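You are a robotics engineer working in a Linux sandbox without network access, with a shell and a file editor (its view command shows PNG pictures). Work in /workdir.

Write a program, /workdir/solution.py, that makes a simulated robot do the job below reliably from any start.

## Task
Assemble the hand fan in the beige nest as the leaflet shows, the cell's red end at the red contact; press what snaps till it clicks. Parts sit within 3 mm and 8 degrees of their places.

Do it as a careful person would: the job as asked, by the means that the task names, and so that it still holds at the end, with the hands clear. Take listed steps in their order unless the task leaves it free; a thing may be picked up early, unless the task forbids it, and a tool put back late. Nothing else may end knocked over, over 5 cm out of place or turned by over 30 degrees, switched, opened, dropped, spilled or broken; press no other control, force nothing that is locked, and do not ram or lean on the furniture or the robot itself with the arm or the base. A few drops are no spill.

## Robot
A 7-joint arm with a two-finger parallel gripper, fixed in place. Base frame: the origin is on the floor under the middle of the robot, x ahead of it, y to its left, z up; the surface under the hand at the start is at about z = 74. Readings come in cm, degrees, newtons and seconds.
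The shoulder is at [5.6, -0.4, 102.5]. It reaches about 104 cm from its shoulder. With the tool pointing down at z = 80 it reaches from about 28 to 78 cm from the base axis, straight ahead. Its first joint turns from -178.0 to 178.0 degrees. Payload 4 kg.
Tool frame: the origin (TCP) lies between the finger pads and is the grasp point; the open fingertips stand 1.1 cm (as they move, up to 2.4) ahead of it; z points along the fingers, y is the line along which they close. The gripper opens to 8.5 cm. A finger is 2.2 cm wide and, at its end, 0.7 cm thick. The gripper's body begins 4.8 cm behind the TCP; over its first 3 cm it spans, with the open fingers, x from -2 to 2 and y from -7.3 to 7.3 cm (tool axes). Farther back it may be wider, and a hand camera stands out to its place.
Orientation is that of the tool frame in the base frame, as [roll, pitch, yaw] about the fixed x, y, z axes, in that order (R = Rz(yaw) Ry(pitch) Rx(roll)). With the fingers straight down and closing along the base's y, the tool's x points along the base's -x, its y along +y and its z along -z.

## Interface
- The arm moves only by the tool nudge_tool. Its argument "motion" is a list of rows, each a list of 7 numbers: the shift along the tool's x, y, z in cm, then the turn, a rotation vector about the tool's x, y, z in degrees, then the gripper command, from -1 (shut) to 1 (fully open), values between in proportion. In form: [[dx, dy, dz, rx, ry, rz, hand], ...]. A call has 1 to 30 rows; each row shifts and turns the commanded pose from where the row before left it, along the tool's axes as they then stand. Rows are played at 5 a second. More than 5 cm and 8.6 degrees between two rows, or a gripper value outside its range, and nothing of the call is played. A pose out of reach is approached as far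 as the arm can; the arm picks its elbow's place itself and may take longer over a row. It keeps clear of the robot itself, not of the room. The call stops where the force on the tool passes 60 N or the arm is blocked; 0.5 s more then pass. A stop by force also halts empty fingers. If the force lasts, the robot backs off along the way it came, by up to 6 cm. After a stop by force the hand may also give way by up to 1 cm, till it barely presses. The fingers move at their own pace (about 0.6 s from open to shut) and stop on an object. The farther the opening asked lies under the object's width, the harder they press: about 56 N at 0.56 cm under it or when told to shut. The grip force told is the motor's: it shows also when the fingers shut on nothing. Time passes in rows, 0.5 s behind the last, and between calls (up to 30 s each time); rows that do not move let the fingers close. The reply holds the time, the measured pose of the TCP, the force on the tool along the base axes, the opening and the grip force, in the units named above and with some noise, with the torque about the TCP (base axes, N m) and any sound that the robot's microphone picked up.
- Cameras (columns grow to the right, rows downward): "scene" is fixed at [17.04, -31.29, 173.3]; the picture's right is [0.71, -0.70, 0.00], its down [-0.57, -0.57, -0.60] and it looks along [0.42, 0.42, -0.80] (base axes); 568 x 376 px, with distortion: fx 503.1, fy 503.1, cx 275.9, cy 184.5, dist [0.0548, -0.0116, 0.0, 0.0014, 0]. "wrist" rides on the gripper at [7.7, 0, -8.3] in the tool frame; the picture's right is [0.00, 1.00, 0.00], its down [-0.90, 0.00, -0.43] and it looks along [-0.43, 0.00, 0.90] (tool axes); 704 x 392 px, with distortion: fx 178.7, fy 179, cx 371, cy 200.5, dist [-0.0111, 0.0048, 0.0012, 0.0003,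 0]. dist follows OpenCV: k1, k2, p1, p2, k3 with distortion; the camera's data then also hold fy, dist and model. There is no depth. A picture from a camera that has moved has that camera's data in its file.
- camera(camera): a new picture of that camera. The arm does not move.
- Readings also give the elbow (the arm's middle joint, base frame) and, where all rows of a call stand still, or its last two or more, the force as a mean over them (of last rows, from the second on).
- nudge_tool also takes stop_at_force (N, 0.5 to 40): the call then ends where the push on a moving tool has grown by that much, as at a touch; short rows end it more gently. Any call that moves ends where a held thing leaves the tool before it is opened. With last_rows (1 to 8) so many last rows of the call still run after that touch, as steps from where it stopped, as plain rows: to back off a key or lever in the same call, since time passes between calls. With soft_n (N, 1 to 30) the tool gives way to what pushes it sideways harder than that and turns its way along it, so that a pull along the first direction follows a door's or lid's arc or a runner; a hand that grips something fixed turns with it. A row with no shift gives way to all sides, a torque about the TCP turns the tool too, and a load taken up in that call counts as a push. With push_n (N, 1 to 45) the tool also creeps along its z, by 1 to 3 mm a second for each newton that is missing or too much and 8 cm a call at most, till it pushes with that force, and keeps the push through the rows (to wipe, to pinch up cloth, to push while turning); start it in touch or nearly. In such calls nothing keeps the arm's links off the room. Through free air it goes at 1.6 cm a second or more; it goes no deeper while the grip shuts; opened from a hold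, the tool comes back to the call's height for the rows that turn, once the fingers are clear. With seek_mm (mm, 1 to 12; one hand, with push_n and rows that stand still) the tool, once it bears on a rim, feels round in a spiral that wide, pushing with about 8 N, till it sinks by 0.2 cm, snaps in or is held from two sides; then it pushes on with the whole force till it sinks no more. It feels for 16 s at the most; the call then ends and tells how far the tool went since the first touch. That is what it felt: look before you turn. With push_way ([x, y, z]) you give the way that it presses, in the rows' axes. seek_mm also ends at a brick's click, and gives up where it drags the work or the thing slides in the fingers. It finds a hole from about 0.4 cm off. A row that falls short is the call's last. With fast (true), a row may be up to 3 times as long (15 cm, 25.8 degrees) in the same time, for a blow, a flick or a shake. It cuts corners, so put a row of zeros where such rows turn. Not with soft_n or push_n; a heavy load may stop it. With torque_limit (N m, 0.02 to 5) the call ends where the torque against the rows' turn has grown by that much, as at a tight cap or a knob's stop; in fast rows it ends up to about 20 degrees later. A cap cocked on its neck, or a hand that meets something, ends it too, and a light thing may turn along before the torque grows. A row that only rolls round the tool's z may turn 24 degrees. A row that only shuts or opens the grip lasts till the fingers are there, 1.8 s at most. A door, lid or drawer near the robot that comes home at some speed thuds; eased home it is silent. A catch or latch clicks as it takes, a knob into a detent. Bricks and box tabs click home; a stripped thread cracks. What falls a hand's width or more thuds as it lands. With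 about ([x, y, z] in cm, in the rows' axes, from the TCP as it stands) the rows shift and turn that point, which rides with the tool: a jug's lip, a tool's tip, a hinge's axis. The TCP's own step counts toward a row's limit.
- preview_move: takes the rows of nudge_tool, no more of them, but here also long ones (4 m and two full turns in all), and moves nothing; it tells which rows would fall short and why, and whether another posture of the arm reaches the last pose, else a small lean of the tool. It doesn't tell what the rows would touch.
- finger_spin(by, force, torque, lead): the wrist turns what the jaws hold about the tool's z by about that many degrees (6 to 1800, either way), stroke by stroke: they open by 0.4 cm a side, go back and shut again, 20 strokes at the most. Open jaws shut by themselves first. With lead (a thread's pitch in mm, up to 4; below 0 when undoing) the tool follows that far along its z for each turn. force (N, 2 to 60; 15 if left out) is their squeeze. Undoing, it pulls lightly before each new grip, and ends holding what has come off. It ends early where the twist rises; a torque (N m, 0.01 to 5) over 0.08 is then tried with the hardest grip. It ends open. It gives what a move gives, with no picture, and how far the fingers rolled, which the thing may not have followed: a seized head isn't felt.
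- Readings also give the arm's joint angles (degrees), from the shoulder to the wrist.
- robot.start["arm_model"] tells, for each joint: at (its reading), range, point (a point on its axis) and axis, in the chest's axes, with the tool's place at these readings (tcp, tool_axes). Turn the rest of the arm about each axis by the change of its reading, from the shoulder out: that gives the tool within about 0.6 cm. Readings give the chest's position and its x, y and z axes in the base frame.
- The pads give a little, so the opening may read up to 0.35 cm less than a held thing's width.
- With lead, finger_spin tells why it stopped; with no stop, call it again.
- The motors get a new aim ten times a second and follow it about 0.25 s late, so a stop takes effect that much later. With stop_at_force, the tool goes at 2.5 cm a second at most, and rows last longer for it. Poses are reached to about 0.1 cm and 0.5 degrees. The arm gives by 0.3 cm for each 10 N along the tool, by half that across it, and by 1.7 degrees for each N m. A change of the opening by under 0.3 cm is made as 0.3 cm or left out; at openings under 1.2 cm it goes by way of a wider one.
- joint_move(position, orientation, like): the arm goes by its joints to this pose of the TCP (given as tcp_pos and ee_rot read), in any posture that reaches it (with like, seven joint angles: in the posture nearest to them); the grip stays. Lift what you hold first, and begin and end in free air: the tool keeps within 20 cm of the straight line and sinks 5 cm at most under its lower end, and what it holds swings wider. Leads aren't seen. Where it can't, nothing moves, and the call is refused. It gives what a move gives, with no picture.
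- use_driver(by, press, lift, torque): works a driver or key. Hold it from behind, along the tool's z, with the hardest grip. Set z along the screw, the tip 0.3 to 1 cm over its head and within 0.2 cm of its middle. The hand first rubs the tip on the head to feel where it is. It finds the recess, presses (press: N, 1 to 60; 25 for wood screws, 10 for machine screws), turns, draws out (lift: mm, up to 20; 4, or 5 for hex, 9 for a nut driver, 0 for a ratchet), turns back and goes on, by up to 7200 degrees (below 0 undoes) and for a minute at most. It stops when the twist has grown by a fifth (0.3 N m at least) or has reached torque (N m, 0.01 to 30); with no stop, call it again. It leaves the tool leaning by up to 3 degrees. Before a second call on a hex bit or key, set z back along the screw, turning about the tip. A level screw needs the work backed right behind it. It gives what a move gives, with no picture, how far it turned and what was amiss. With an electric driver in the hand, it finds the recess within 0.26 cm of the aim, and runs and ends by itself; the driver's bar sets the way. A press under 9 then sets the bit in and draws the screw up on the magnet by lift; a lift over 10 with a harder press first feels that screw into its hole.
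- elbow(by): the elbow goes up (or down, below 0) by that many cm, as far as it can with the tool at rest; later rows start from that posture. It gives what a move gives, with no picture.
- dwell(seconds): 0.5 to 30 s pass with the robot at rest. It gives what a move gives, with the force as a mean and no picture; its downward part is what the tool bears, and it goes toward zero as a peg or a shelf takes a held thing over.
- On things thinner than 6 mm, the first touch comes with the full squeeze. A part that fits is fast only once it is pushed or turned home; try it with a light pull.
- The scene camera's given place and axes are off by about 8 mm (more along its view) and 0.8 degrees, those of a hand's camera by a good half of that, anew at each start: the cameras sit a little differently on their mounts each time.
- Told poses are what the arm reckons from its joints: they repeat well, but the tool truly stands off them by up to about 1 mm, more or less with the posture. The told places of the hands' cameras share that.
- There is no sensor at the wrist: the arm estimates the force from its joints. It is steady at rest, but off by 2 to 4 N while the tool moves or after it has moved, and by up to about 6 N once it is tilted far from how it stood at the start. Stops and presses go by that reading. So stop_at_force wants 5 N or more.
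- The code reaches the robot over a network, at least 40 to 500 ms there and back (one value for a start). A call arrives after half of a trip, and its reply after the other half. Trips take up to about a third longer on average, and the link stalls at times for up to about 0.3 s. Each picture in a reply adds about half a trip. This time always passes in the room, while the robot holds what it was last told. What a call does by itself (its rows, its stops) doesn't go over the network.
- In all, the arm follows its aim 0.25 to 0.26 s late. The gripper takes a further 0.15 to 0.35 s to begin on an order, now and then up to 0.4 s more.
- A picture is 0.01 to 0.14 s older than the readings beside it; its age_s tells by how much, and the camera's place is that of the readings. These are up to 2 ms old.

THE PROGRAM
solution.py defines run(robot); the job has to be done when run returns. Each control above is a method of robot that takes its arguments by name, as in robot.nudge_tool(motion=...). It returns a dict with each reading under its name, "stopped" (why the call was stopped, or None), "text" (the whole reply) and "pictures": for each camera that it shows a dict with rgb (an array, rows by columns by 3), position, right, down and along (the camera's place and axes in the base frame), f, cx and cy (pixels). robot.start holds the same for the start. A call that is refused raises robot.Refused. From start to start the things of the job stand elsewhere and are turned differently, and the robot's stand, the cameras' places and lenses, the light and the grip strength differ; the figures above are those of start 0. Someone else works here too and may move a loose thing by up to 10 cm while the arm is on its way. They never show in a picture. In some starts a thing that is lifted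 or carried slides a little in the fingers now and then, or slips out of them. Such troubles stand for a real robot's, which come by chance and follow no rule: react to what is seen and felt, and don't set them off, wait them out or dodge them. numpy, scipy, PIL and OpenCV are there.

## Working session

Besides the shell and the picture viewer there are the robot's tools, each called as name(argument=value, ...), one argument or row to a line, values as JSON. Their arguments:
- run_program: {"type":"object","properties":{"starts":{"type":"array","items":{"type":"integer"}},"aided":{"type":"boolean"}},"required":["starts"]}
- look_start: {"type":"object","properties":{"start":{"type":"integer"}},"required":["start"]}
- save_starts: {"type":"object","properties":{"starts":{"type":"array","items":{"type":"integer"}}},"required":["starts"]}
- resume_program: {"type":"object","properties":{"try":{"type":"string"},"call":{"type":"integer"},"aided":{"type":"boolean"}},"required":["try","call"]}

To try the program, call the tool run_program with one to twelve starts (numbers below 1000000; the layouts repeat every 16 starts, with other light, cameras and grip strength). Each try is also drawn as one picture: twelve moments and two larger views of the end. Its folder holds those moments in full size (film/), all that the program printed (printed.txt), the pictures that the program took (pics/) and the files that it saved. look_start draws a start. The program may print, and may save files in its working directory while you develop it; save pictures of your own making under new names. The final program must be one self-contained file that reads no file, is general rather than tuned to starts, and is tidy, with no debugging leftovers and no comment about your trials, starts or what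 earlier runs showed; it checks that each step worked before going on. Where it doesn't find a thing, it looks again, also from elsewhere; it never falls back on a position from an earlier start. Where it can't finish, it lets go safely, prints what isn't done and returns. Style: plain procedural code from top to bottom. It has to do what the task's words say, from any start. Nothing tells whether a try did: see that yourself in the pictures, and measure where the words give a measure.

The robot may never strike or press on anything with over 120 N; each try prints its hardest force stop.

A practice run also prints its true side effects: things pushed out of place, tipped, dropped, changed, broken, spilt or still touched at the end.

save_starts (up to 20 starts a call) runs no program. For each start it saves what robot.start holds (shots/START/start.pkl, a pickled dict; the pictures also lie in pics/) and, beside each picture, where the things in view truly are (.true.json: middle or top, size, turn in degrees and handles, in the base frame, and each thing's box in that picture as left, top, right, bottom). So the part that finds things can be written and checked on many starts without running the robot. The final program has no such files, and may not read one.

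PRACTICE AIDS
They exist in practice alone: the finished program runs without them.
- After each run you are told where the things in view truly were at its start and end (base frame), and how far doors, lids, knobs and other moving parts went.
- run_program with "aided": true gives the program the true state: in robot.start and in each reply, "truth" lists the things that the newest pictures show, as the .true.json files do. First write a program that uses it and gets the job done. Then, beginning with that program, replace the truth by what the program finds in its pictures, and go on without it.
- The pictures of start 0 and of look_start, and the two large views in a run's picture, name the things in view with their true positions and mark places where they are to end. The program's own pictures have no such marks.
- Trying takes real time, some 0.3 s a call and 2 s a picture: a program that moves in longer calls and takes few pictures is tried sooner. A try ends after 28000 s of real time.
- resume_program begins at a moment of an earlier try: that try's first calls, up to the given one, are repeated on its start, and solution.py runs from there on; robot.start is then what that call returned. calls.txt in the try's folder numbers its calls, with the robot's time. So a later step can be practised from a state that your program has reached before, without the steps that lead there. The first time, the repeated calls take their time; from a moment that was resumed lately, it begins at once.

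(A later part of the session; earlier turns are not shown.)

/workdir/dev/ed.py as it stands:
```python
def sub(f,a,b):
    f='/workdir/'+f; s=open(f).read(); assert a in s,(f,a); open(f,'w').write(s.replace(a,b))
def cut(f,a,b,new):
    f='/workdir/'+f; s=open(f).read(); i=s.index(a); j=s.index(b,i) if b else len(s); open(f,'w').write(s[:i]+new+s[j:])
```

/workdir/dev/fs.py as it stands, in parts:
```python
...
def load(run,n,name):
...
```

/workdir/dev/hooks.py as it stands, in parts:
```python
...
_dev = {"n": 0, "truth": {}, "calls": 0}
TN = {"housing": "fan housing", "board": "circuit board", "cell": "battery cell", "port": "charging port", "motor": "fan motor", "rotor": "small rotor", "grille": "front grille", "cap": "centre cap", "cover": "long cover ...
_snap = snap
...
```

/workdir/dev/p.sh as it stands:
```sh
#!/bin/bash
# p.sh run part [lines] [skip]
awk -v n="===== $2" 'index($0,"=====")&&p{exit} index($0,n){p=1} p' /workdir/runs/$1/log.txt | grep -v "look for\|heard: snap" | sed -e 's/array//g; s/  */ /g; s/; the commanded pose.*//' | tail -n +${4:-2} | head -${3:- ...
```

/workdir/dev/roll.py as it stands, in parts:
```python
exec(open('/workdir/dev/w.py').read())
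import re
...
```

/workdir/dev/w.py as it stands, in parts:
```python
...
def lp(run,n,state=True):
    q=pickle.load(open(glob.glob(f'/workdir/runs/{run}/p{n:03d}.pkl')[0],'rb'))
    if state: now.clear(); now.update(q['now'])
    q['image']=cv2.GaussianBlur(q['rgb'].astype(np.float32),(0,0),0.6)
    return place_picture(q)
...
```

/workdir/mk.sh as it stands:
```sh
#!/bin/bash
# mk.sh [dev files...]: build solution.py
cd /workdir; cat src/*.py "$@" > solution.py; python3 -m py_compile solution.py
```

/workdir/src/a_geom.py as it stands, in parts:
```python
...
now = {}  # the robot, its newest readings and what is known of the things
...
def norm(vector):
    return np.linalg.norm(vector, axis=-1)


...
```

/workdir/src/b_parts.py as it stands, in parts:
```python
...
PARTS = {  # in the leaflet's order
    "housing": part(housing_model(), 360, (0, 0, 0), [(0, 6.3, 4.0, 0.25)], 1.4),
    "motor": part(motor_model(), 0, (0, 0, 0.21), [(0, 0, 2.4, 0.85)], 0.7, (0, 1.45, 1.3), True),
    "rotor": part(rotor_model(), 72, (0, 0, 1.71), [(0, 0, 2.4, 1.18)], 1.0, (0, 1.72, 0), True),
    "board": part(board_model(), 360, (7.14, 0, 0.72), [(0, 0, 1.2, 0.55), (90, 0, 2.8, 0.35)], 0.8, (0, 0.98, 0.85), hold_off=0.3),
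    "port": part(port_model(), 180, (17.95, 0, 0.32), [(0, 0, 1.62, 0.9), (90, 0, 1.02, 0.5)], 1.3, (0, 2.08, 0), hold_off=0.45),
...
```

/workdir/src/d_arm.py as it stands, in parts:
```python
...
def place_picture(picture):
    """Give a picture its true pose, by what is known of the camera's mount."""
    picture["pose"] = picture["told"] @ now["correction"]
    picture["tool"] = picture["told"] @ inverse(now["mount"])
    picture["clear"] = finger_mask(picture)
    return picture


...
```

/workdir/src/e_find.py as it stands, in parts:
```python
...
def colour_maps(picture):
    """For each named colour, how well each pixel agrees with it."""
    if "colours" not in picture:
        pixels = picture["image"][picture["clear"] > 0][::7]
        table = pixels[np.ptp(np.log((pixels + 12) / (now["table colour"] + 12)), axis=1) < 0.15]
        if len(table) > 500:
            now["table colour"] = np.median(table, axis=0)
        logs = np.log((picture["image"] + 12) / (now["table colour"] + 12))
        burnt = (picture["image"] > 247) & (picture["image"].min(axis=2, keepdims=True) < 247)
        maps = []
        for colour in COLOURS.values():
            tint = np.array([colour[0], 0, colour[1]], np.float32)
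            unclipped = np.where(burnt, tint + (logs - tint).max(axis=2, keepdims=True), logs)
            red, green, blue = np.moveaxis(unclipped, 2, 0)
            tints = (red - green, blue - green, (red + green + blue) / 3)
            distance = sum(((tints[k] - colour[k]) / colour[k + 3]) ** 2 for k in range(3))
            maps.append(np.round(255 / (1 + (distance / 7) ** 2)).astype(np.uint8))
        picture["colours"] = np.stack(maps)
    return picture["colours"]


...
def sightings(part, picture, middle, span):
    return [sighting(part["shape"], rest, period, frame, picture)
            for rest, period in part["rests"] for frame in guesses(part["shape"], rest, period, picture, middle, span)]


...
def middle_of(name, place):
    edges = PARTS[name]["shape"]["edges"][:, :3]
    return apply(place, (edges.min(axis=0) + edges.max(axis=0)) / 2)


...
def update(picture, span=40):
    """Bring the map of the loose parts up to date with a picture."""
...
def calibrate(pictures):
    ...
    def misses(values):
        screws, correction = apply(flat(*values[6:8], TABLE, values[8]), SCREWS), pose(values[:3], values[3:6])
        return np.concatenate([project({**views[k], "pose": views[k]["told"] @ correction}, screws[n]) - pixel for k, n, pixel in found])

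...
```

View /workdir/pics/t.png

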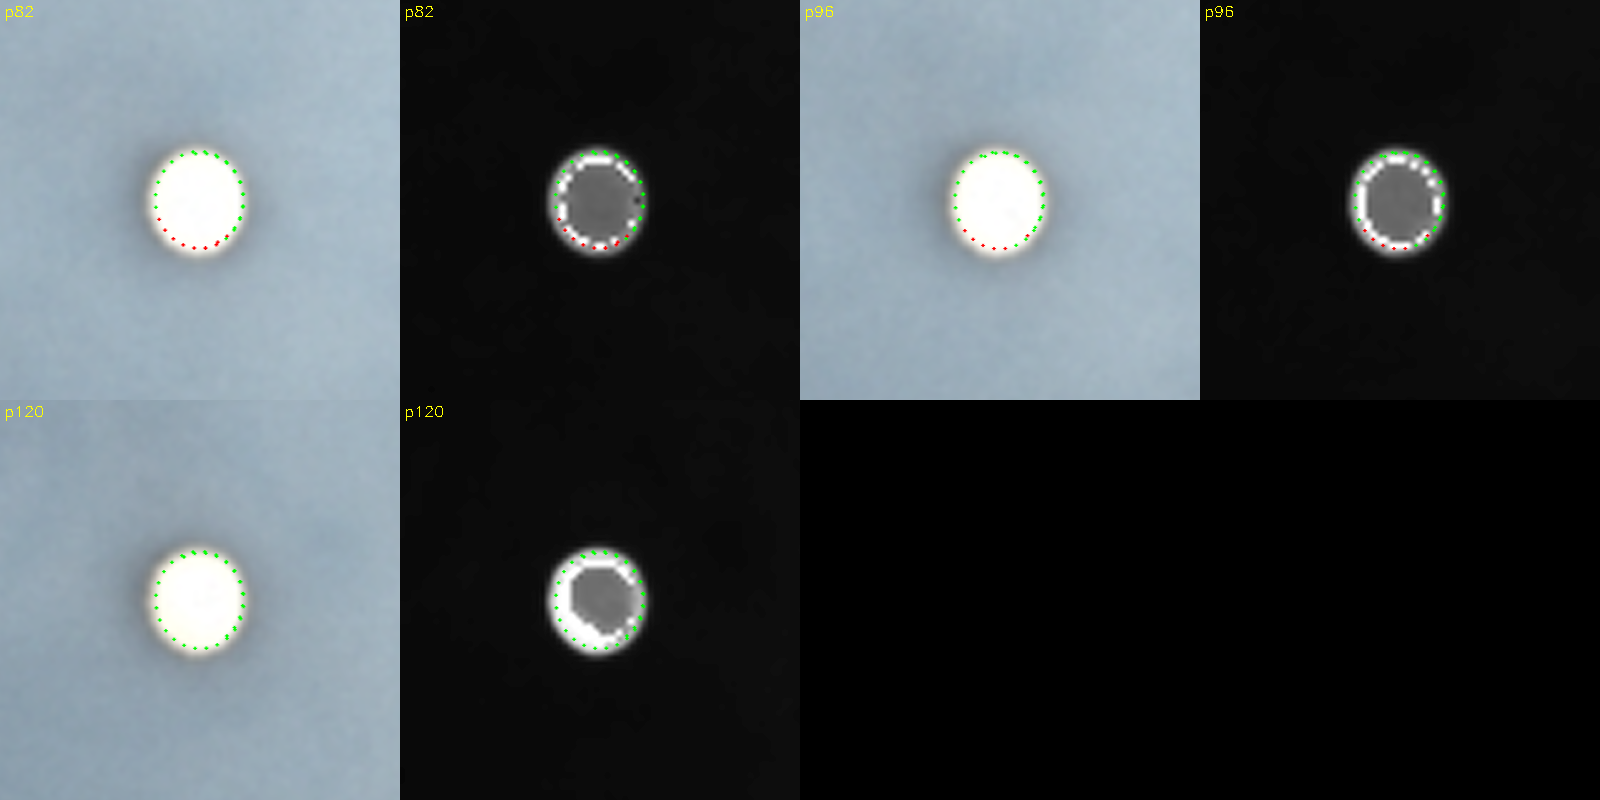

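```bash
cd /workdir && dev/p.sh 040_start236 port 14; cat > dev/t.py <<'E'
exec(open('/workdir/dev/w.py').read())
import re
# share of burnt pixels and the quality of true sightings, old and new rule
src=open('/workdir/src/e_find.py').read()
new=src.replace('''burnt = (picture["image"] > 247) & (picture["image"].min(axis=2, keepdims=True) < 247)''','''burnt, white = picture["image"] > 247, picture["image"].min(axis=2, keepdims=True) > 247''').replace("np.where(burnt, tint","np.where(burnt & ~(white & (colour[2] < 0.4)), tint")
for run in ('040_start236','040_start237','040_start234'):
  for n in range(1,7):
    out=[]
    for code in (src,new):
        exec(code); p=lp(run,n)
        now['correction']=lp(run,14,False) and pickle.load(open(f'/workdir/runs/{run}/p014.pkl','rb'))['now']['correction']
        p=place_picture(p)
        row=[]
        for name,tn in (('port','charging port'),('knob','speed knob'),('motor','fan motor')):
            t=p['truth'].get(tn)
            for f in sightings(PARTS[name],p,p['pose'][:2,3],40):
                if f['quality']>0.25:
                    m=middle_of(name,f['place']); near=min(p['truth'].items(),key=lambda kv:norm(np.array(kv[1]['centre'][:2])-m[:2]))[0]
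                    row.append(f"{name}@{near.split()[-1]}:{f['quality']:.2f}")
        out.append(' '.join(row))
    if any(out): print(run,n,'burnt',round(float((p['image'].min(axis=2)>247).mean()),3),'\n   old',out[0],'\n   new',out[1])
E
python3 dev/t.py
```

```text
[c154 p51] look near port 0.35 True at [-3.8 0.3 1.8] tilt 171 TRUE d 55.8 tilt 0
[c160 p54] look near port 0.53 True at [6.5 0.1 0.9] tilt 164 TRUE d 47.0 tilt 0
[c166 p57] look near port 0.38 True at [-1.4 -3.6 1.9] tilt 165 TRUE d 55.7 tilt 0
[c166 p57] rescue {'cost': 217.76, 'width': 1.62, 'opening': 2.82, 'left': 100.0, 'room': 0.46}
[c168 p57] take None 0.46 -90.81 [-5.236 4.931] miss 0.06
[c170 p58] gripped 1.07 0.0 0.36 [-0.03 0.103] [-0.746 0.051 2.303] [-0.1 -0. 0.4]
[c184 p64] look near port 0.5 True at [ 6.5 -0.2 0.8] tilt 166 TRUE d 47.2 tilt 0
[c190 p67] look near port 0.58 True at [5.9 0.1 1. ] tilt 159 TRUE d 47.5 tilt 0
[c196 p70] look near port 0.6 True at [ 5.9 -0.3 1. ] tilt 157 TRUE d 47.7 tilt 0
[c202 p73] look near port 0.52 True at [6.3 0.2 0.8] tilt 177 TRUE d 47.1 tilt 0
[c202 p73] rescue {'cost': 310.58, 'width': 1.02, 'opening': 1.72, 'left': 120.0, 'room': 0.2}
[c204 p73] take None 0.2 -86.57 [-21.651 6.254] miss 0.11
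[c206 p74] gripped 0.81 33.0 0.11 [0.045 0.013] [-0.68 0.09 2.658] [0. 0. 0.]
[c208 p75] !! comes free 0.18 0.3Traceback (most recent call last):
  File "/workdir/dev/t.py", line 16, in <module>
    for f in sightings(PARTS[name],p,p['pose'][:2,3],40):
             ~~~~~~~~~^^^^^^^^^^^^^^^^^^^^^^^^^^^^^^^^^^
  File "<string>", line 96, in sightings
  File "<string>", line 60, in guesses
  File "<string>", line 29, in agreement
  File "<string>", line 7, in colour_maps
KeyError: 'table colour'
```

```bash
cd /workdir && python3 - <<'E'
s=open('dev/t.py').read()
s=s.replace("""now['correction']=lp(run,14,False) and pickle.load(open(f'/workdir/runs/{run}/p014.pkl','rb'))['now']['correction']""","""now.update(pickle.load(open(f'/workdir/runs/{run}/p020.pkl','rb'))['now'])""")
open('dev/t.py','w').write(s)
E
python3 dev/t.py; cat src/g_work.py
```

```text
040_start236 1 burnt 0.0 
   old knob@knob:0.42 knob@knob:0.69 knob@rotor:0.26 motor@motor:0.62 
   new knob@knob:0.42 knob@knob:0.69 knob@rotor:0.26 motor@motor:0.62
040_start236 2 burnt 0.0 
   old knob@rotor:0.26 knob@rotor:0.30 
   new knob@rotor:0.26 knob@rotor:0.30
040_start236 4 burnt 0.0 
   old knob@rotor:0.36 knob@rotor:0.40 knob@rotor:0.40 motor@motor:0.47 
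   new knob@rotor:0.36 knob@rotor:0.40 knob@rotor:0.40 motor@motor:0.47
040_start236 5 burnt 0.0 
   old port@port:0.41 knob@port:0.52 knob@contact:0.34 knob@contact:0.28 
   new port@port:0.41 knob@port:0.52 knob@contact:0.34 knob@contact:0.28
040_start236 6 burnt 0.0 
   old port@motor:0.26 knob@contact:0.28 knob@knob:0.90 knob@contact:0.32 motor@motor:0.60 
   new port@motor:0.26 knob@contact:0.28 knob@knob:0.90 knob@contact:0.32 motor@motor:0.60
040_start237 1 burnt 0.007 
   old knob@rotor:0.28 knob@knob:0.46 knob@knob:0.33 
   new port@rotor:0.26 knob@rotor:0.30 knob@knob:0.62 knob@rotor:0.31 knob@rotor:0.37 knob@knob:0.51 motor@rotor:0.28
040_start237 2 burnt 0.015 
   old knob@cover:0.42 knob@cover:0.32 knob@cover:0.42 
   new knob@knob:0.48 knob@cover:0.42 knob@knob:0.72 knob@cover:0.32
040_start237 3 burnt 0.009 
   old port@port:0.54 knob@port:0.35 knob@cap:0.26 knob@port:0.37 
   new port@port:0.54 knob@port:0.35 knob@cap:0.26 knob@port:0.37
040_start237 4 burnt 0.0 
   old port@port:0.29 knob@port:0.33 knob@port:0.25 knob@rotor:0.27 motor@motor:0.32 
   new port@port:0.29 knob@port:0.33 knob@port:0.25 knob@rotor:0.28 motor@motor:0.33
040_start237 5 burnt 0.0 
   old knob@rotor:0.34 
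   new knob@rotor:0.34
040_start237 6 burnt 0.001 
   old knob@rotor:0.28 knob@rotor:0.28 knob@rotor:0.39 knob@rotor:0.28 
   new knob@rotor:0.28 knob@rotor:0.28 knob@rotor:0.39 knob@rotor:0.31
040_start234 1 burnt 0.04 
   old port@port:0.72 knob@rotor:0.39 knob@port:0.43 knob@rotor:0.30 knob@rotor:0.37 knob@rotor:0.28 motor@motor:0.73 
   new port@port:0.72 knob@rotor:0.39 knob@port:0.43 knob@rotor:0.30 knob@rotor:0.37 knob@rotor:0.28 motor@motor:0.73
040_start234 2 burnt 0.0 
   old port@port:0.80 port@rotor:0.32 port@key:0.28 knob@rotor:0.49 knob@knob:0.37 motor@motor:0.78 
   new port@port:0.80 port@rotor:0.32 port@key:0.28 knob@rotor:0.49 knob@knob:0.37 motor@motor:0.78
040_start234 3 burnt 0.0 
   old knob@knob:0.72 knob@board:0.56 knob@board:0.35 knob@knob:0.82 knob@board:0.39 knob@board:0.33 motor@motor:0.52 
   new knob@knob:0.72 knob@board:0.56 knob@board:0.35 knob@knob:0.82 knob@board:0.39 knob@board:0.33 motor@motor:0.52
040_start234 4 burnt 0.056 
   old knob@knob:0.46 knob@motor:0.39 knob@rotor:0.30 knob@rotor:0.44 knob@knob:0.81 knob@rotor:0.37 motor@motor:0.81 
   new knob@knob:0.46 knob@motor:0.38 knob@rotor:0.30 knob@rotor:0.44 knob@knob:0.81 knob@rotor:0.37 motor@motor:0.81
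040_start234 6 burnt 0.004 
   old knob@cap:0.33 knob@cap:0.38 knob@key:0.31 knob@key:0.25 
   new knob@cap:0.33 knob@cap:0.38 knob@key:0.31 knob@key:0.25
# ---------------------------------------------------------------- looking round

STATIONS = [(38, 38, 20), (38, 60, 25), (30, 72, 35), (0, 60, 25), (-38, 64, 28), (-38, 38, 20), (0, 36, 15)]
MORE_STATIONS = [(-60, 50, 20), (-20, 50, 20), (-25, 70, 35), (18, 48, 20), (55, 44, 30)]
NEST_VIEWS = [(0, 0, 30, 17), (0, 0, -5, 17), (13, 0, 0, 18), (-13, 0, 0, 18), (-10, 90, 0, 17), (10, 90, 0, 17),
              (0, 80, 10, 24), (0, 140, 0, 20), (0, -80, 10, 24), (0, -140, 0, 20)]  # along the nest, yaw, lean, distance


def camera_over(point, yaw, lean, distance, aside=0.2, across=0.0):
    """The tool's pose from which the camera sees a point at that distance, a little above the picture's middle."""
    tool = hand((0, 0, 0), yaw, lean * direction(yaw)[:2])
    camera = tool @ now["mount"]
    return pose(point - apply(camera, distance * unit(np.array([across, -aside, 1])))) @ tool


def station_pose(angle, radius, lean):
    """The tool's pose high above the table, at a bearing and a distance from the shoulder."""
    point = SHOULDER + radius * direction(angle)
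    return hand((*point[:2], TABLE + 19), angle, lean * direction(angle)[:2])


def pictures_from(views):
    pictures = []
    for view in views:
        move(view)
        if contorted():
            unwind()
            move(view)
        raise_elbow()
        pictures.append(snap())
    return pictures


def table_colour(pictures):
    """The colour of most of the surface before the robot."""
    points = np.array([(x, y, TABLE) for x, y in mesh(range(36, 70, 2), range(-40, 41, 2))])
    return np.median(np.vstack([sample(picture["image"], project(picture, points))[in_view(picture, points)] for picture in pictures]), axis=0)


def best_sighting(thing, pictures, middle, span):
    found = [seen for picture in pictures for seen in sightings(thing, picture, middle, span)]
    return max(found, key=lambda seen: seen["quality"], default={"quality": 0})


def find_nest(pictures):
    """Find the nest and calibrate the camera on it; gives the pictures taken for that, or None."""
    seen = best_sighting(NEST, pictures, (55, 5), 30)
    if seen["quality"] < 0.05:
        return None
    now["nest"] = seen["place"]
    for _ in range(2):
        views = pictures_from(camera_over(apply(now["nest"], (along, 0, PLATE)), *view) for along, *view in NEST_VIEWS)
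        if calibrate(views):
            note(now["reply"])
            return views
    return None


def table_edge(pictures, way):
    """The point where the table ends, going one way from the nest."""
    middle = now["nest"][:3, 3] - (5, 0, 0)
    points = middle + np.arange(0, 90, 0.5)[:, None, None] * way + np.arange(-22, 23)[:, None] * np.cross(UP, way)
    values, seen = np.array([agreement(picture, points, 0) for picture in pictures]).swapaxes(0, 1)
    table = np.sum((values > 0.1) * seen, axis=(0, 2)) > 0.25 * seen.sum(axis=(0, 2))
    ends = [k for k in range(len(table)) if k > 40 and not table[k:k + 6].any()]
    return middle + 0.5 * min(ends, default=len(table)) * way


def leaflet_body():
    """The room that the leaflet and its stand take up, with a margin."""
    return joined([(LEAFLET["shape"], now["leaflet"])])["solids"][0] + (0, 0, 0, 1.0)


def survey():
    """Find the leaflet, the nest and the parts; tells whether the work can begin."""
    pictures, views = [], None
    for stations in (STATIONS[::1 if now["tool"][1, 3] > 0 else -1], MORE_STATIONS):
        pictures += pictures_from(station_pose(*station) for station in stations)
        now["table colour"] = table_colour(pictures)
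        leaflet = best_sighting(LEAFLET, pictures, (80, 5), 30)
        log("leaflet", leaflet["quality"])
        if leaflet["quality"] > 0.03:
            now["leaflet"] = leaflet["place"]
            now["screens"] = [leaflet_body()]
            views = find_nest(pictures)
        if views:
            break
    else:
        return False
    for picture in pictures + views:
        place_picture(picture)
    shares = [fit(NEST["shape"], now["nest"] @ flat(0, 0, 0, turn), views, (0.01, 0.01, 0, 0, 0, 0), (1.2,))[1] for turn in (0, 180)]
    now["nest"] = now["nest"] @ flat(0, 0, 0, 180 * np.argmax(shares))
    now["housing"] = now["nest"] @ HOUSING_IN_NEST
    now["leaflet"] = fit(LEAFLET["shape"], now["leaflet"], pictures + views, (1, 1, 0, 0, 0, 2), (6, 4, 3, 2))[0]
    left, near, right = (table_edge(pictures + views, direction(angle)) for angle in (90, 180, 270))
    now["table"] = np.array([(0, 1, 0, left[1]), (-1, 0, 0, -near[0]), (0, -1, 0, -right[1])])
    now["screens"] = [leaflet_body(), np.array([(0, -1, 0, -left[1]), (0, 0, 1, 300)])]
    blocks = [model(block(rectangle(length + 0.4, width + 0.4, x, y), 0, PLATE + 1.3)) for x, y, length, width in NEST_BLOCKS]
    now["fixtures"] = now["screens"] + [bulk(body, now["nest"]) for body in [NEST_PLATE] + blocks]
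    for picture in pictures + views[:2]:
        update(picture)
    log("survey", True, shares, now["table"][:, 3], now["nest"][:3, 3], heading(now["nest"][:3, 0]), {k: round(v["quality"], 2) for k, v in now["things"].items()})
    return True
```

```bash
cd /workdir && python3 - <<'E'
exec(open('dev/ed.py').read())
sub('src/e_find.py','''        burnt = (picture["image"] > 247) & (picture["image"].min(axis=2, keepdims=True) < 247)''','''        burnt = picture["image"] > 247
        glaring = burnt.all(axis=2, keepdims=True)''')
sub('src/e_find.py','np.where(burnt, tint','np.where(burnt & ~(glaring & (colour[2] < 0.4)), tint')
E
./mk.sh dev/hooks.py && sed -n 1,24p src/e_find.py | tail -16; cat dev/s.py
```

```text
            now["table colour"] = np.median(table, axis=0)
        logs = np.log((picture["image"] + 12) / (now["table colour"] + 12))
        burnt = picture["image"] > 247
        glaring = burnt.all(axis=2, keepdims=True)
        maps = []
        for colour in COLOURS.values():
            tint = np.array([colour[0], 0, colour[1]], np.float32)
            unclipped = np.where(burnt & ~(glaring & (colour[2] < 0.4)), tint + (logs - tint).max(axis=2, keepdims=True), logs)
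            red, green, blue = np.moveaxis(unclipped, 2, 0)
            tints = (red - green, blue - green, (red + green + blue) / 3)
            distance = sum(((tints[k] - colour[k]) / colour[k + 3]) ** 2 for k in range(3))
            maps.append(np.round(255 / (1 + (distance / 7) ** 2)).astype(np.uint8))
        picture["colours"] = np.stack(maps)
    return picture["colours"]


"""summary of a batch: s.py NNN [-v]"""
import sys,glob,re,numpy as np
def nums(t): return [float(x) for x in re.findall(r'-?\d+\.?\d*(?:e-?\d+)?',t)]
S={}
for d in sorted(glob.glob(f'/workdir/runs/{sys.argv[1]}_*'),key=lambda d:int(d.split('start')[1])):
    L=open(d+'/log.txt').read().split('\n'); part=None; out=[]; takes={}
    for l in L:
        b=l.split('] ',1)[-1]; odd=False; add=lambda k,v:S.setdefault((k,part),[]).append(v)
        if '=====' in l: part=b[6:]; continue
        if '!!' in l and 'held thing left' not in l and 'heard: snap' not in l: odd=True
        if b.startswith(('look','rescue','DROP','FAIL')): odd=True
        if b.startswith('survey') and 'True' not in b: odd=True
        if b.startswith('seen'):
            m=re.search(r'\((True|False), ([\d.]+).*array\(\[([^\]]*)\]\)\)',b)
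            odd=not m or m[1]=='False' or float(m[2])<0.4 or np.hypot(*nums(m[3])[:2])>1
        if b.startswith('take'): takes[part]=takes.get(part,0)+1; odd=nums(b)[-1]>0.25
        if b.startswith('gripped'):
            v=nums(b); add('grip w,share,dx,dy',[v[0],*v[2:5]]); odd=v[2]<0.45 or abs(v[3])>0.2
        if b.startswith('  held'):
            v=nums(b); add('held share,dx,dy,dyaw',v[:4]); odd=v[0]<0.4 or np.hypot(v[1],v[2])>0.12
        if b.startswith('    touch'): v=nums(b); add('touch',v[:3])
        if b.startswith('laid'): v=nums(b); odd=abs(v[2])>0.25
        if b.startswith('pressed'): v=nums(b); add('press',v[:4]); odd=abs(v[1])>0.13 or v[2]>44
        if b.startswith('SEATED'):
            v=nums(b); add('seat share,base,dx,dy',v[:4]); odd=v[0]<0.45 or np.hypot(v[2],v[3])>0.2
        if odd: out.append(f'  {part}: '+re.sub(r'array|\s(?=\s)','',l)[:175])
    print(d.split('/')[-1],open(d+'/printed.txt').read().strip()[-110:],'| takes',{k:v for k,v in takes.items() if v>1+(k in('key','knob','grille'))*2}); print(*out[:int(sys.argv[3]) if len(sys.argv)>3 else 10],sep='\n',end='\n' if out else '')
if '-v' in sys.argv:
    np.set_printoptions(precision=2,suppress=True,linewidth=200)
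    for k in sorted({k for k,_ in S}):
        print(k)
        for (kk,p),v in S.items():
            if kk==k: print(f'   {p[:7]:7} n{len(v)}',np.mean(v,0),np.std(v,0))
```

run_program(
  starts=[236,237,103,104,105,106,107,108,109,110,111,112],
  aided=true,
)

```text
start 236: the program ran to its end; ended at 1029 s after 482 calls; force stops 0; side effects: none; picture: runs/041_start236/film.png
truly, at the start (base frame, cm): fan housing middle [39.6, 32.4, 75.5], turned 35.0 degrees; circuit board middle [61.9, -6.2, 74.9], turned -178.0 degrees; red contact middle [66.6, -2.2, 74.9], turned -48.0 degrees; black contact middle [70.4, -1.7, 74.9], turned -121.0 degrees; battery cell middle [64.5, -14.4, 74.9], turned 91.0 degrees; charging port middle [80.0, -27.8, 75.0], turned -74.0 degrees; fan motor middle [64.0, 3.8, 75.2], turned -31.0 degrees; small rotor middle [64.3, 30.7, 74.8], turned -76.0 degrees; front grille middle [66.5, 47.2, 75.0], turned -121.0 degrees; centre cap middle [71.2, 14.6, 74.6], turned 11.0 degrees; long cover middle [40.9, -10.2, 74.8], turned 139.0 degrees; speed knob middle [50.7, -7.9, 74.7], turned -22.0 degrees; power key middle [61.9, 13.4, 74.6], turned 131.0 degrees; leaflet middle [86.7, 11.0, 87.3], turned -90.0 degrees
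truly, at the end (base frame, cm): fan housing middle [53.7, 10.8, 76.7], turned -90.0 degrees; small rotor middle [53.8, 17.9, 77.8], turned -13.0 degrees; front grille middle [53.7, 17.8, 78.9], turned -69.0 degrees; centre cap middle [53.7, 17.8, 79.6], turned 90.0 degrees; long cover middle [53.7, 5.8, 77.1], turned -90.0 degrees; speed knob middle [53.7, 11.6, 77.9], turned 105.0 degrees; power key middle [53.7, 9.9, 77.7], turned 27.0 degrees; leaflet middle [86.7, 11.0, 87.3], turned -90.0 degrees
The fan is assembled.

start 237: the program ran to its end; ended at 734 s after 422 calls; force stops 0; side effects: none; picture: runs/041_start237/film.png
truly, at the start (base frame, cm): fan housing middle [42.9, 27.8, 75.5], turned -72.0 degrees; circuit board middle [62.5, -51.6, 74.9], turned 157.0 degrees; red contact middle [77.1, -9.9, 74.9], turned -28.0 degrees; black contact middle [69.0, -14.7, 74.9], turned 103.0 degrees; battery cell middle [65.0, -28.9, 74.9], turned 120.0 degrees; charging port middle [74.1, -26.7, 75.0], turned -84.0 degrees; fan motor middle [67.1, -10.2, 75.2], turned 29.0 degrees; small rotor middle [64.9, 15.8, 74.8], turned 143.0 degrees; front grille middle [72.5, 41.4, 75.0], turned -142.0 degrees; centre cap middle [73.6, -20.6, 74.6], turned -57.0 degrees; long cover middle [47.1, -20.9, 74.8], turned -88.0 degrees; speed knob middle [45.4, -10.3, 74.7], turned 90.0 degrees; power key middle [57.7, -43.8, 74.6], turned 42.0 degrees
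truly, at the end (base frame, cm): fan housing middle [58.7, -4.1, 76.7], turned -90.0 degrees; small rotor middle [58.8, 2.7, 77.8], turned -143.0 degrees; front grille middle [58.7, 2.9, 78.9], turned -82.0 degrees; centre cap middle [58.7, 2.9, 79.6], turned 50.0 degrees; long cover middle [58.8, -9.2, 77.1], turned -90.0 degrees; speed knob middle [58.7, -3.5, 77.9], turned 91.0 degrees; power key middle [58.7, -5.2, 77.7], turned 171.0 degrees; leaflet middle [91.7, -5.4, 87.3], turned -90.0 degrees
The fan is assembled.

start 103: the program ran to its end; ended at 862 s after 454 calls; force stops 0; side effects: none; picture: runs/041_start103/film.png
truly, at the start (base frame, cm): fan housing middle [39.7, 8.2, 75.5], turned -140.0 degrees; circuit board middle [76.6, -49.1, 74.9], turned -116.0 degrees; red contact middle [64.5, -11.1, 74.9], turned -99.0 degrees; black contact middle [71.2, -34.6, 74.9], turned 89.0 degrees; battery cell middle [67.1, -22.2, 74.9], turned 43.0 degrees; charging port middle [48.3, -32.0, 75.0], turned 138.0 degrees; fan motor middle [70.2, 2.1, 75.2], turned -103.0 degrees; small rotor middle [67.6, 15.8, 74.8], turned -117.0 degrees; front grille middle [59.3, 31.2, 75.0], turned -104.0 degrees; centre cap middle [70.1, -4.6, 74.6], turned 108.0 degrees; long cover middle [64.3, -35.9, 74.8], turned -107.0 degrees; speed knob middle [39.3, -11.2, 74.7], turned -130.0 degrees; power key middle [40.6, -23.1, 74.6], turned 99.0 degrees
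truly, at the end (base frame, cm): fan housing middle [53.8, -9.2, 76.7], turned -90.0 degrees; small rotor middle [53.9, -2.1, 77.8], turned -42.0 degrees; front grille middle [53.8, -2.2, 78.9], turned -45.0 degrees; centre cap middle [53.8, -2.2, 79.6], turned -160.0 degrees; long cover middle [53.9, -14.2, 77.1], turned -90.0 degrees; speed knob middle [53.9, -8.5, 77.9], turned 103.0 degrees; power key middle [53.9, -10.2, 77.7], turned 99.0 degrees; leaflet middle [86.7, -9.0, 87.3], turned -90.0 degrees
The fan is assembled.

start 104: the program ran to its end; ended at 879 s after 387 calls; force stops 0; side effects: none; picture: runs/041_start104/film.png
truly, at the start (base frame, cm): fan housing middle [61.2, 39.6, 75.5], turned 97.0 degrees; circuit board middle [40.6, -7.0, 74.9], turned 176.0 degrees; red contact middle [75.5, -1.1, 74.9], turned -176.0 degrees; black contact middle [77.0, -5.9, 74.9], turned -80.0 degrees; battery cell middle [71.5, -24.9, 74.9], turned 103.0 degrees; charging port middle [70.4, -16.0, 75.0], turned -53.0 degrees; fan motor middle [48.4, 0.1, 75.2], turned -71.0 degrees; small rotor middle [87.2, 33.5, 74.8], turned 42.0 degrees; front grille middle [76.1, 51.0, 75.0], turned 162.0 degrees; centre cap middle [53.9, -7.9, 74.6], turned 72.0 degrees; long cover middle [50.9, -23.9, 74.8], turned -142.0 degrees; speed knob middle [66.1, -21.7, 74.7], turned -143.0 degrees; power key middle [81.7, -28.6, 74.6], turned 109.0 degrees
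truly, at the end (base frame, cm): fan housing middle [63.8, 5.9, 76.7], turned -90.0 degrees; circuit board middle [40.6, -7.0, 74.9], turned 176.0 degrees; red contact middle [75.5, -1.1, 74.9], turned -176.0 degrees; black contact middle [77.0, -5.9, 74.9], turned -80.0 degrees; battery cell middle [71.5, -24.9, 74.9], turned 103.0 degrees; charging port middle [70.4, -16.0, 75.0], turned -53.0 degrees; fan motor middle [49.2, 7.5, 75.2], turned 177.0 degrees; small rotor middle [87.2, 33.5, 74.8], turned 42.0 degrees; front grille middle [76.1, 51.0, 75.0], turned 162.0 degrees; centre cap middle [53.9, -7.9, 74.6], turned 72.0 degrees; long cover middle [50.9, -23.9, 74.8], turned -142.0 degrees; speed knob middle [66.1, -21.7, 74.7], turned -143.0 degrees; power key middle [81.7, -28.6, 74.6], turned 109.0 degrees
FAILED motor
Not fitted: motor, rotor, board, port, black contact, red contact, cell, cover, key, knob, grille, cap

start 105: the program ran to its end; ended at 749 s after 412 calls; force stops 0; side effects: none; picture: runs/041_start105/film.png
truly, at the start (base frame, cm): fan housing middle [39.8, 13.8, 75.5], turned -79.0 degrees; circuit board middle [79.6, -20.9, 74.9], turned 74.0 degrees; red contact middle [62.6, 7.6, 74.9], turned -115.0 degrees; black contact middle [61.1, -7.3, 74.9], turned 14.0 degrees; battery cell middle [43.8, -3.5, 74.9], turned -136.0 degrees; charging port middle [55.8, -25.0, 75.0], turned -77.0 degrees; fan motor middle [55.1, 49.1, 75.2], turned -1.0 degrees; small rotor middle [56.7, 37.7, 74.8], turned -57.0 degrees; front grille middle [85.4, 45.7, 75.0], turned -56.0 degrees; centre cap middle [43.8, 40.9, 74.6], turned -9.0 degrees; long cover middle [39.2, -18.0, 74.8], turned -160.0 degrees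; speed knob middle [61.4, -23.0, 74.7], turned -147.0 degrees; power key middle [48.2, -9.2, 74.6], turned -168.0 degrees; leaflet middle [84.2, 4.4, 87.3], turned -85.0 degrees
truly, at the end (base frame, cm): fan housing middle [53.8, 11.0, 76.7], turned -90.0 degrees; small rotor middle [53.8, 18.1, 77.8], turned -4.0 degrees; front grille middle [53.8, 18.0, 78.9], turned 5.0 degrees; centre cap middle [53.8, 18.0, 79.6], turned 34.0 degrees; long cover middle [53.8, 5.9, 77.1], turned -90.0 degrees; speed knob middle [53.8, 11.7, 77.9], turned 164.0 degrees; power key middle [53.8, 10.0, 77.7], turned 82.0 degrees; leaflet middle [84.2, 4.4, 87.3], turned -85.0 degrees
The fan is assembled.

start 106: the program ran to its end; ended at 1002 s after 543 calls; force stops 0; side effects: none; picture: runs/041_start106/film.png
truly, at the start (base frame, cm): fan housing middle [43.4, 28.6, 75.5], turned 84.0 degrees; circuit board middle [70.1, -34.7, 74.9], turned 172.0 degrees; red contact middle [71.8, -12.2, 74.9], turned -45.0 degrees; black contact middle [62.7, -11.5, 74.9], turned -148.0 degrees; battery cell middle [59.2, -41.9, 74.9], turned 95.0 degrees; charging port middle [40.4, -20.5, 75.0], turned 41.0 degrees; fan motor middle [63.3, -30.6, 75.2], turned 73.0 degrees; small rotor middle [56.0, 13.4, 74.8], turned -80.0 degrees; front grille middle [87.7, 15.6, 75.0], turned -82.0 degrees; centre cap middle [71.0, 16.4, 74.6], turned -31.0 degrees; long cover middle [43.1, -38.1, 74.8], turned -67.0 degrees; speed knob middle [68.5, -28.2, 74.7], turned -115.0 degrees; power key middle [67.6, -3.1, 74.6], turned 12.0 degrees
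truly, at the end (base frame, cm): fan housing middle [53.8, -9.2, 76.7], turned -90.0 degrees; small rotor middle [53.9, -2.0, 77.8], turned -4.0 degrees; front grille middle [53.8, -2.2, 78.9], turned 12.0 degrees; centre cap middle [53.8, -2.2, 79.6], turned 44.0 degrees; long cover middle [53.8, -14.2, 77.1], turned -90.0 degrees; speed knob middle [53.8, -8.5, 77.9], turned -167.0 degrees; power key middle [53.9, -10.2, 77.7], turned 171.0 degrees; leaflet middle [85.2, -13.3, 87.3], turned -93.0 degrees
The fan is assembled.

start 107: the program ran to its end; ended at 760 s after 413 calls; force stops 0; side effects: none; picture: runs/041_start107/film.png
truly, at the start (base frame, cm): fan housing middle [55.6, 47.5, 75.5], turned 76.0 degrees; circuit board middle [70.0, -11.5, 74.9], turned -177.0 degrees; red contact middle [73.7, 10.2, 74.9], turned -7.0 degrees; black contact middle [69.2, 3.5, 74.9], turned -32.0 degrees; battery cell middle [45.9, 3.5, 74.9], turned -78.0 degrees; charging port middle [53.0, -9.4, 75.0], turned 77.0 degrees; fan motor middle [66.7, 52.1, 75.2], turned -11.0 degrees; small rotor middle [70.4, 39.8, 74.8], turned -76.0 degrees; front grille middle [80.2, 58.8, 75.0], turned 28.0 degrees; centre cap middle [43.8, 18.0, 74.6], turned 143.0 degrees; long cover middle [56.5, -2.5, 74.8], turned 6.0 degrees; speed knob middle [78.6, 1.3, 74.7], turned -65.0 degrees; power key middle [73.5, -5.1, 74.6], turned -48.0 degrees
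truly, at the end (base frame, cm): fan housing middle [58.8, 15.9, 76.7], turned -90.0 degrees; small rotor middle [58.8, 23.0, 77.8], turned -17.0 degrees; front grille middle [58.8, 22.9, 78.9], turned 79.0 degrees; centre cap middle [58.8, 22.9, 79.6], turned -152.0 degrees; long cover middle [58.8, 10.9, 77.1], turned -90.0 degrees; speed knob middle [58.8, 16.6, 77.9], turned 167.0 degrees; power key middle [58.8, 14.9, 77.7], turned -170.0 degrees; leaflet middle [91.5, 23.0, 87.3], turned -90.0 degrees
The fan is assembled.

start 108: the program ran to its end; ended at 1064 s after 555 calls; force stops 0; side effects: none; picture: runs/041_start108/film.png
truly, at the start (base frame, cm): fan housing middle [39.6, 32.4, 75.5], turned 35.0 degrees; circuit board middle [61.9, -6.2, 74.9], turned -178.0 degrees; red contact middle [66.6, -2.2, 74.9], turned -48.0 degrees; black contact middle [70.4, -1.7, 74.9], turned -121.0 degrees; battery cell middle [64.5, -14.4, 74.9], turned 91.0 degrees; charging port middle [80.0, -27.8, 75.0], turned -74.0 degrees; fan motor middle [64.0, 3.8, 75.2], turned -31.0 degrees; small rotor middle [64.3, 30.7, 74.8], turned -76.0 degrees; front grille middle [66.5, 47.2, 75.0], turned -121.0 degrees; centre cap middle [71.2, 14.6, 74.6], turned 11.0 degrees; long cover middle [40.9, -10.2, 74.8], turned 139.0 degrees; speed knob middle [50.7, -7.9, 74.7], turned -22.0 degrees; power key middle [61.9, 13.4, 74.6], turned 131.0 degrees
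truly, at the end (base frame, cm): fan housing middle [53.8, 10.8, 76.7], turned -90.0 degrees; small rotor middle [53.9, 17.9, 77.8], turned -14.0 degrees; front grille middle [53.8, 17.8, 78.9], turned -70.0 degrees; centre cap middle [53.8, 17.8, 79.6], turned 88.0 degrees; long cover middle [53.8, 5.8, 77.1], turned -90.0 degrees; speed knob middle [53.8, 11.6, 77.9], turned 72.0 degrees; power key middle [53.8, 9.9, 77.7], turned 170.0 degrees; leaflet middle [86.7, 11.0, 87.3], turned -90.0 degrees
The fan is assembled.

start 109: the program ran to its end; ended at 723 s after 437 calls; force stops 0; side effects: none; picture: runs/041_start109/film.png
truly, at the start (base frame, cm): fan housing middle [42.9, 27.8, 75.5], turned -72.0 degrees; circuit board middle [62.5, -51.6, 74.9], turned 157.0 degrees; red contact middle [77.1, -9.9, 74.9], turned -28.0 degrees; black contact middle [69.0, -14.7, 74.9], turned 103.0 degrees; battery cell middle [65.0, -28.9, 74.9], turned 120.0 degrees; charging port middle [74.1, -26.7, 75.0], turned -84.0 degrees; fan motor middle [67.1, -10.2, 75.2], turned 29.0 degrees; small rotor middle [64.9, 15.8, 74.8], turned 143.0 degrees; front grille middle [72.5, 41.3, 75.0], turned -142.0 degrees; centre cap middle [73.6, -20.6, 74.6], turned -57.0 degrees; long cover middle [47.1, -20.9, 74.8], turned -88.0 degrees; speed knob middle [45.4, -10.3, 74.7], turned 90.0 degrees; power key middle [57.7, -43.9, 74.6], turned 42.0 degrees
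truly, at the end (base frame, cm): fan housing middle [58.8, -4.2, 76.7], turned -90.0 degrees; small rotor middle [58.8, 2.7, 77.8], turned -142.0 degrees; front grille middle [58.7, 2.8, 78.9], turned -83.0 degrees; centre cap middle [58.7, 2.8, 79.6], turned 50.0 degrees; long cover middle [58.8, -9.2, 77.1], turned -90.0 degrees; speed knob middle [58.7, -3.5, 77.9], turned 91.0 degrees; power key middle [58.7, -5.2, 77.7], turned 170.0 degrees; leaflet middle [91.7, -5.4, 87.3], turned -90.0 degrees
The fan is assembled.

start 110: the program ran to its end; ended at 647 s after 378 calls; force stops 0; side effects: none; picture: runs/041_start110/film.png
truly, at the start (base frame, cm): fan housing middle [42.2, 42.1, 75.5], turned 143.0 degrees; circuit board middle [73.6, -2.9, 74.9], turned -170.0 degrees; red contact middle [71.0, 4.0, 74.9], turned 40.0 degrees; black contact middle [74.6, 8.2, 74.9], turned 101.0 degrees; battery cell middle [64.5, -10.2, 74.9], turned -79.0 degrees; charging port middle [44.3, -21.4, 75.0], turned 97.0 degrees; fan motor middle [42.8, 26.8, 75.2], turned 11.0 degrees; small rotor middle [62.5, 36.3, 74.8], turned -179.0 degrees; front grille middle [80.2, 43.7, 75.0], turned -52.0 degrees; centre cap middle [71.1, 14.7, 74.6], turned -174.0 degrees; long cover middle [47.1, 1.2, 74.8], turned -85.0 degrees; speed knob middle [68.9, -16.1, 74.7], turned 98.0 degrees; power key middle [57.7, -27.1, 74.6], turned -165.0 degrees
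truly, at the end (base frame, cm): fan housing middle [58.8, 10.9, 76.7], turned -90.0 degrees; small rotor middle [58.9, 17.8, 77.8], turned -122.0 degrees; front grille middle [58.8, 17.9, 78.9], turned 8.0 degrees; centre cap middle [58.8, 17.9, 79.6], turned -96.0 degrees; long cover middle [58.8, 5.8, 77.1], turned -90.0 degrees; speed knob middle [58.8, 11.5, 77.9], turned -167.0 degrees; power key middle [58.8, 9.8, 77.7], turned 159.0 degrees; leaflet middle [91.7, 11.0, 87.3], turned -90.0 degrees
The fan is assembled.

start 111: the program ran to its end; ended at 808 s after 404 calls; force stops 0; side effects: none; picture: runs/041_start111/film.png
truly, at the start (base frame, cm): fan housing middle [40.5, 30.9, 75.5], turned -126.0 degrees; circuit board middle [65.8, 9.6, 74.9], turned 102.0 degrees; red contact middle [61.9, -5.6, 74.9], turned -144.0 degrees; black contact middle [61.4, -18.1, 74.9], turned -94.0 degrees; battery cell middle [40.9, -15.7, 74.9], turned 132.0 degrees; charging port middle [63.9, 2.1, 75.0], turned 165.0 degrees; fan motor middle [78.3, 43.5, 75.2], turned -93.0 degrees; small rotor middle [68.2, 18.8, 74.8], turned 25.0 degrees; front grille middle [68.8, 35.4, 75.0], turned -83.0 degrees; centre cap middle [43.4, -3.2, 74.6], turned -61.0 degrees; long cover middle [63.0, -44.7, 74.8], turned 6.0 degrees; speed knob middle [55.8, -29.5, 74.7], turned 45.0 degrees; power key middle [55.8, -23.9, 74.6], turned -139.0 degrees
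truly, at the end (base frame, cm): fan housing middle [53.8, 0.9, 76.7], turned -90.0 degrees; small rotor middle [53.6, 7.9, 77.8], turned 98.0 degrees; front grille middle [53.8, 7.9, 78.9], turned -21.0 degrees; centre cap middle [53.8, 7.9, 79.6], turned 33.0 degrees; long cover middle [53.8, -4.1, 77.1], turned -90.0 degrees; speed knob middle [53.8, 1.6, 77.9], turned 63.0 degrees; power key middle [53.8, -0.1, 77.7], turned 140.0 degrees; leaflet middle [86.7, 1.0, 87.3], turned -90.0 degrees
The fan is assembled.

start 112: the program ran to its end; ended at 1007 s after 521 calls; force stops 0; side effects: none; picture: runs/041_start112/film.png
truly, at the start (base frame, cm): fan housing middle [54.1, 38.3, 75.5], turned 161.0 degrees; circuit board middle [40.1, -7.4, 74.9], turned 159.0 degrees; red contact middle [78.0, 2.2, 74.9], turned -122.0 degrees; black contact middle [72.0, -5.1, 74.9], turned 113.0 degrees; battery cell middle [67.1, -16.3, 74.9], turned -55.0 degrees; charging port middle [73.1, 15.2, 75.0], turned 93.0 degrees; fan motor middle [69.7, -0.1, 75.2], turned 57.0 degrees; small rotor middle [74.6, 23.3, 74.8], turned -70.0 degrees; front grille middle [76.0, 58.2, 75.0], turned -169.0 degrees; centre cap middle [47.1, 14.0, 74.6], turned 163.0 degrees; long cover middle [78.7, -21.4, 74.8], turned -37.0 degrees; speed knob middle [77.9, 6.6, 74.7], turned 117.0 degrees; power key middle [55.5, 1.0, 74.6], turned -135.0 degrees
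truly, at the end (base frame, cm): fan housing middle [58.8, 15.9, 76.7], turned -90.0 degrees; circuit board middle [58.9, 15.7, 76.8], turned -90.0 degrees; black contact middle [58.8, 6.0, 76.5], turned -90.0 degrees; fan motor middle [58.9, 22.9, 76.6], turned 147.0 degrees; small rotor middle [58.9, 23.0, 77.8], turned 2.0 degrees; front grille middle [76.0, 58.2, 75.0], turned -169.0 degrees; centre cap middle [47.1, 14.0, 74.6], turned 163.0 degrees; long cover middle [58.8, 10.8, 77.1], turned -90.0 degrees; speed knob middle [77.9, 6.6, 74.7], turned 117.0 degrees; power key middle [52.6, -3.2, 74.8], turned -142.0 degrees; leaflet middle [91.7, 16.0, 87.3], turned -90.0 degrees
FAILED key
Not fitted: key, knob, grille, cap
```

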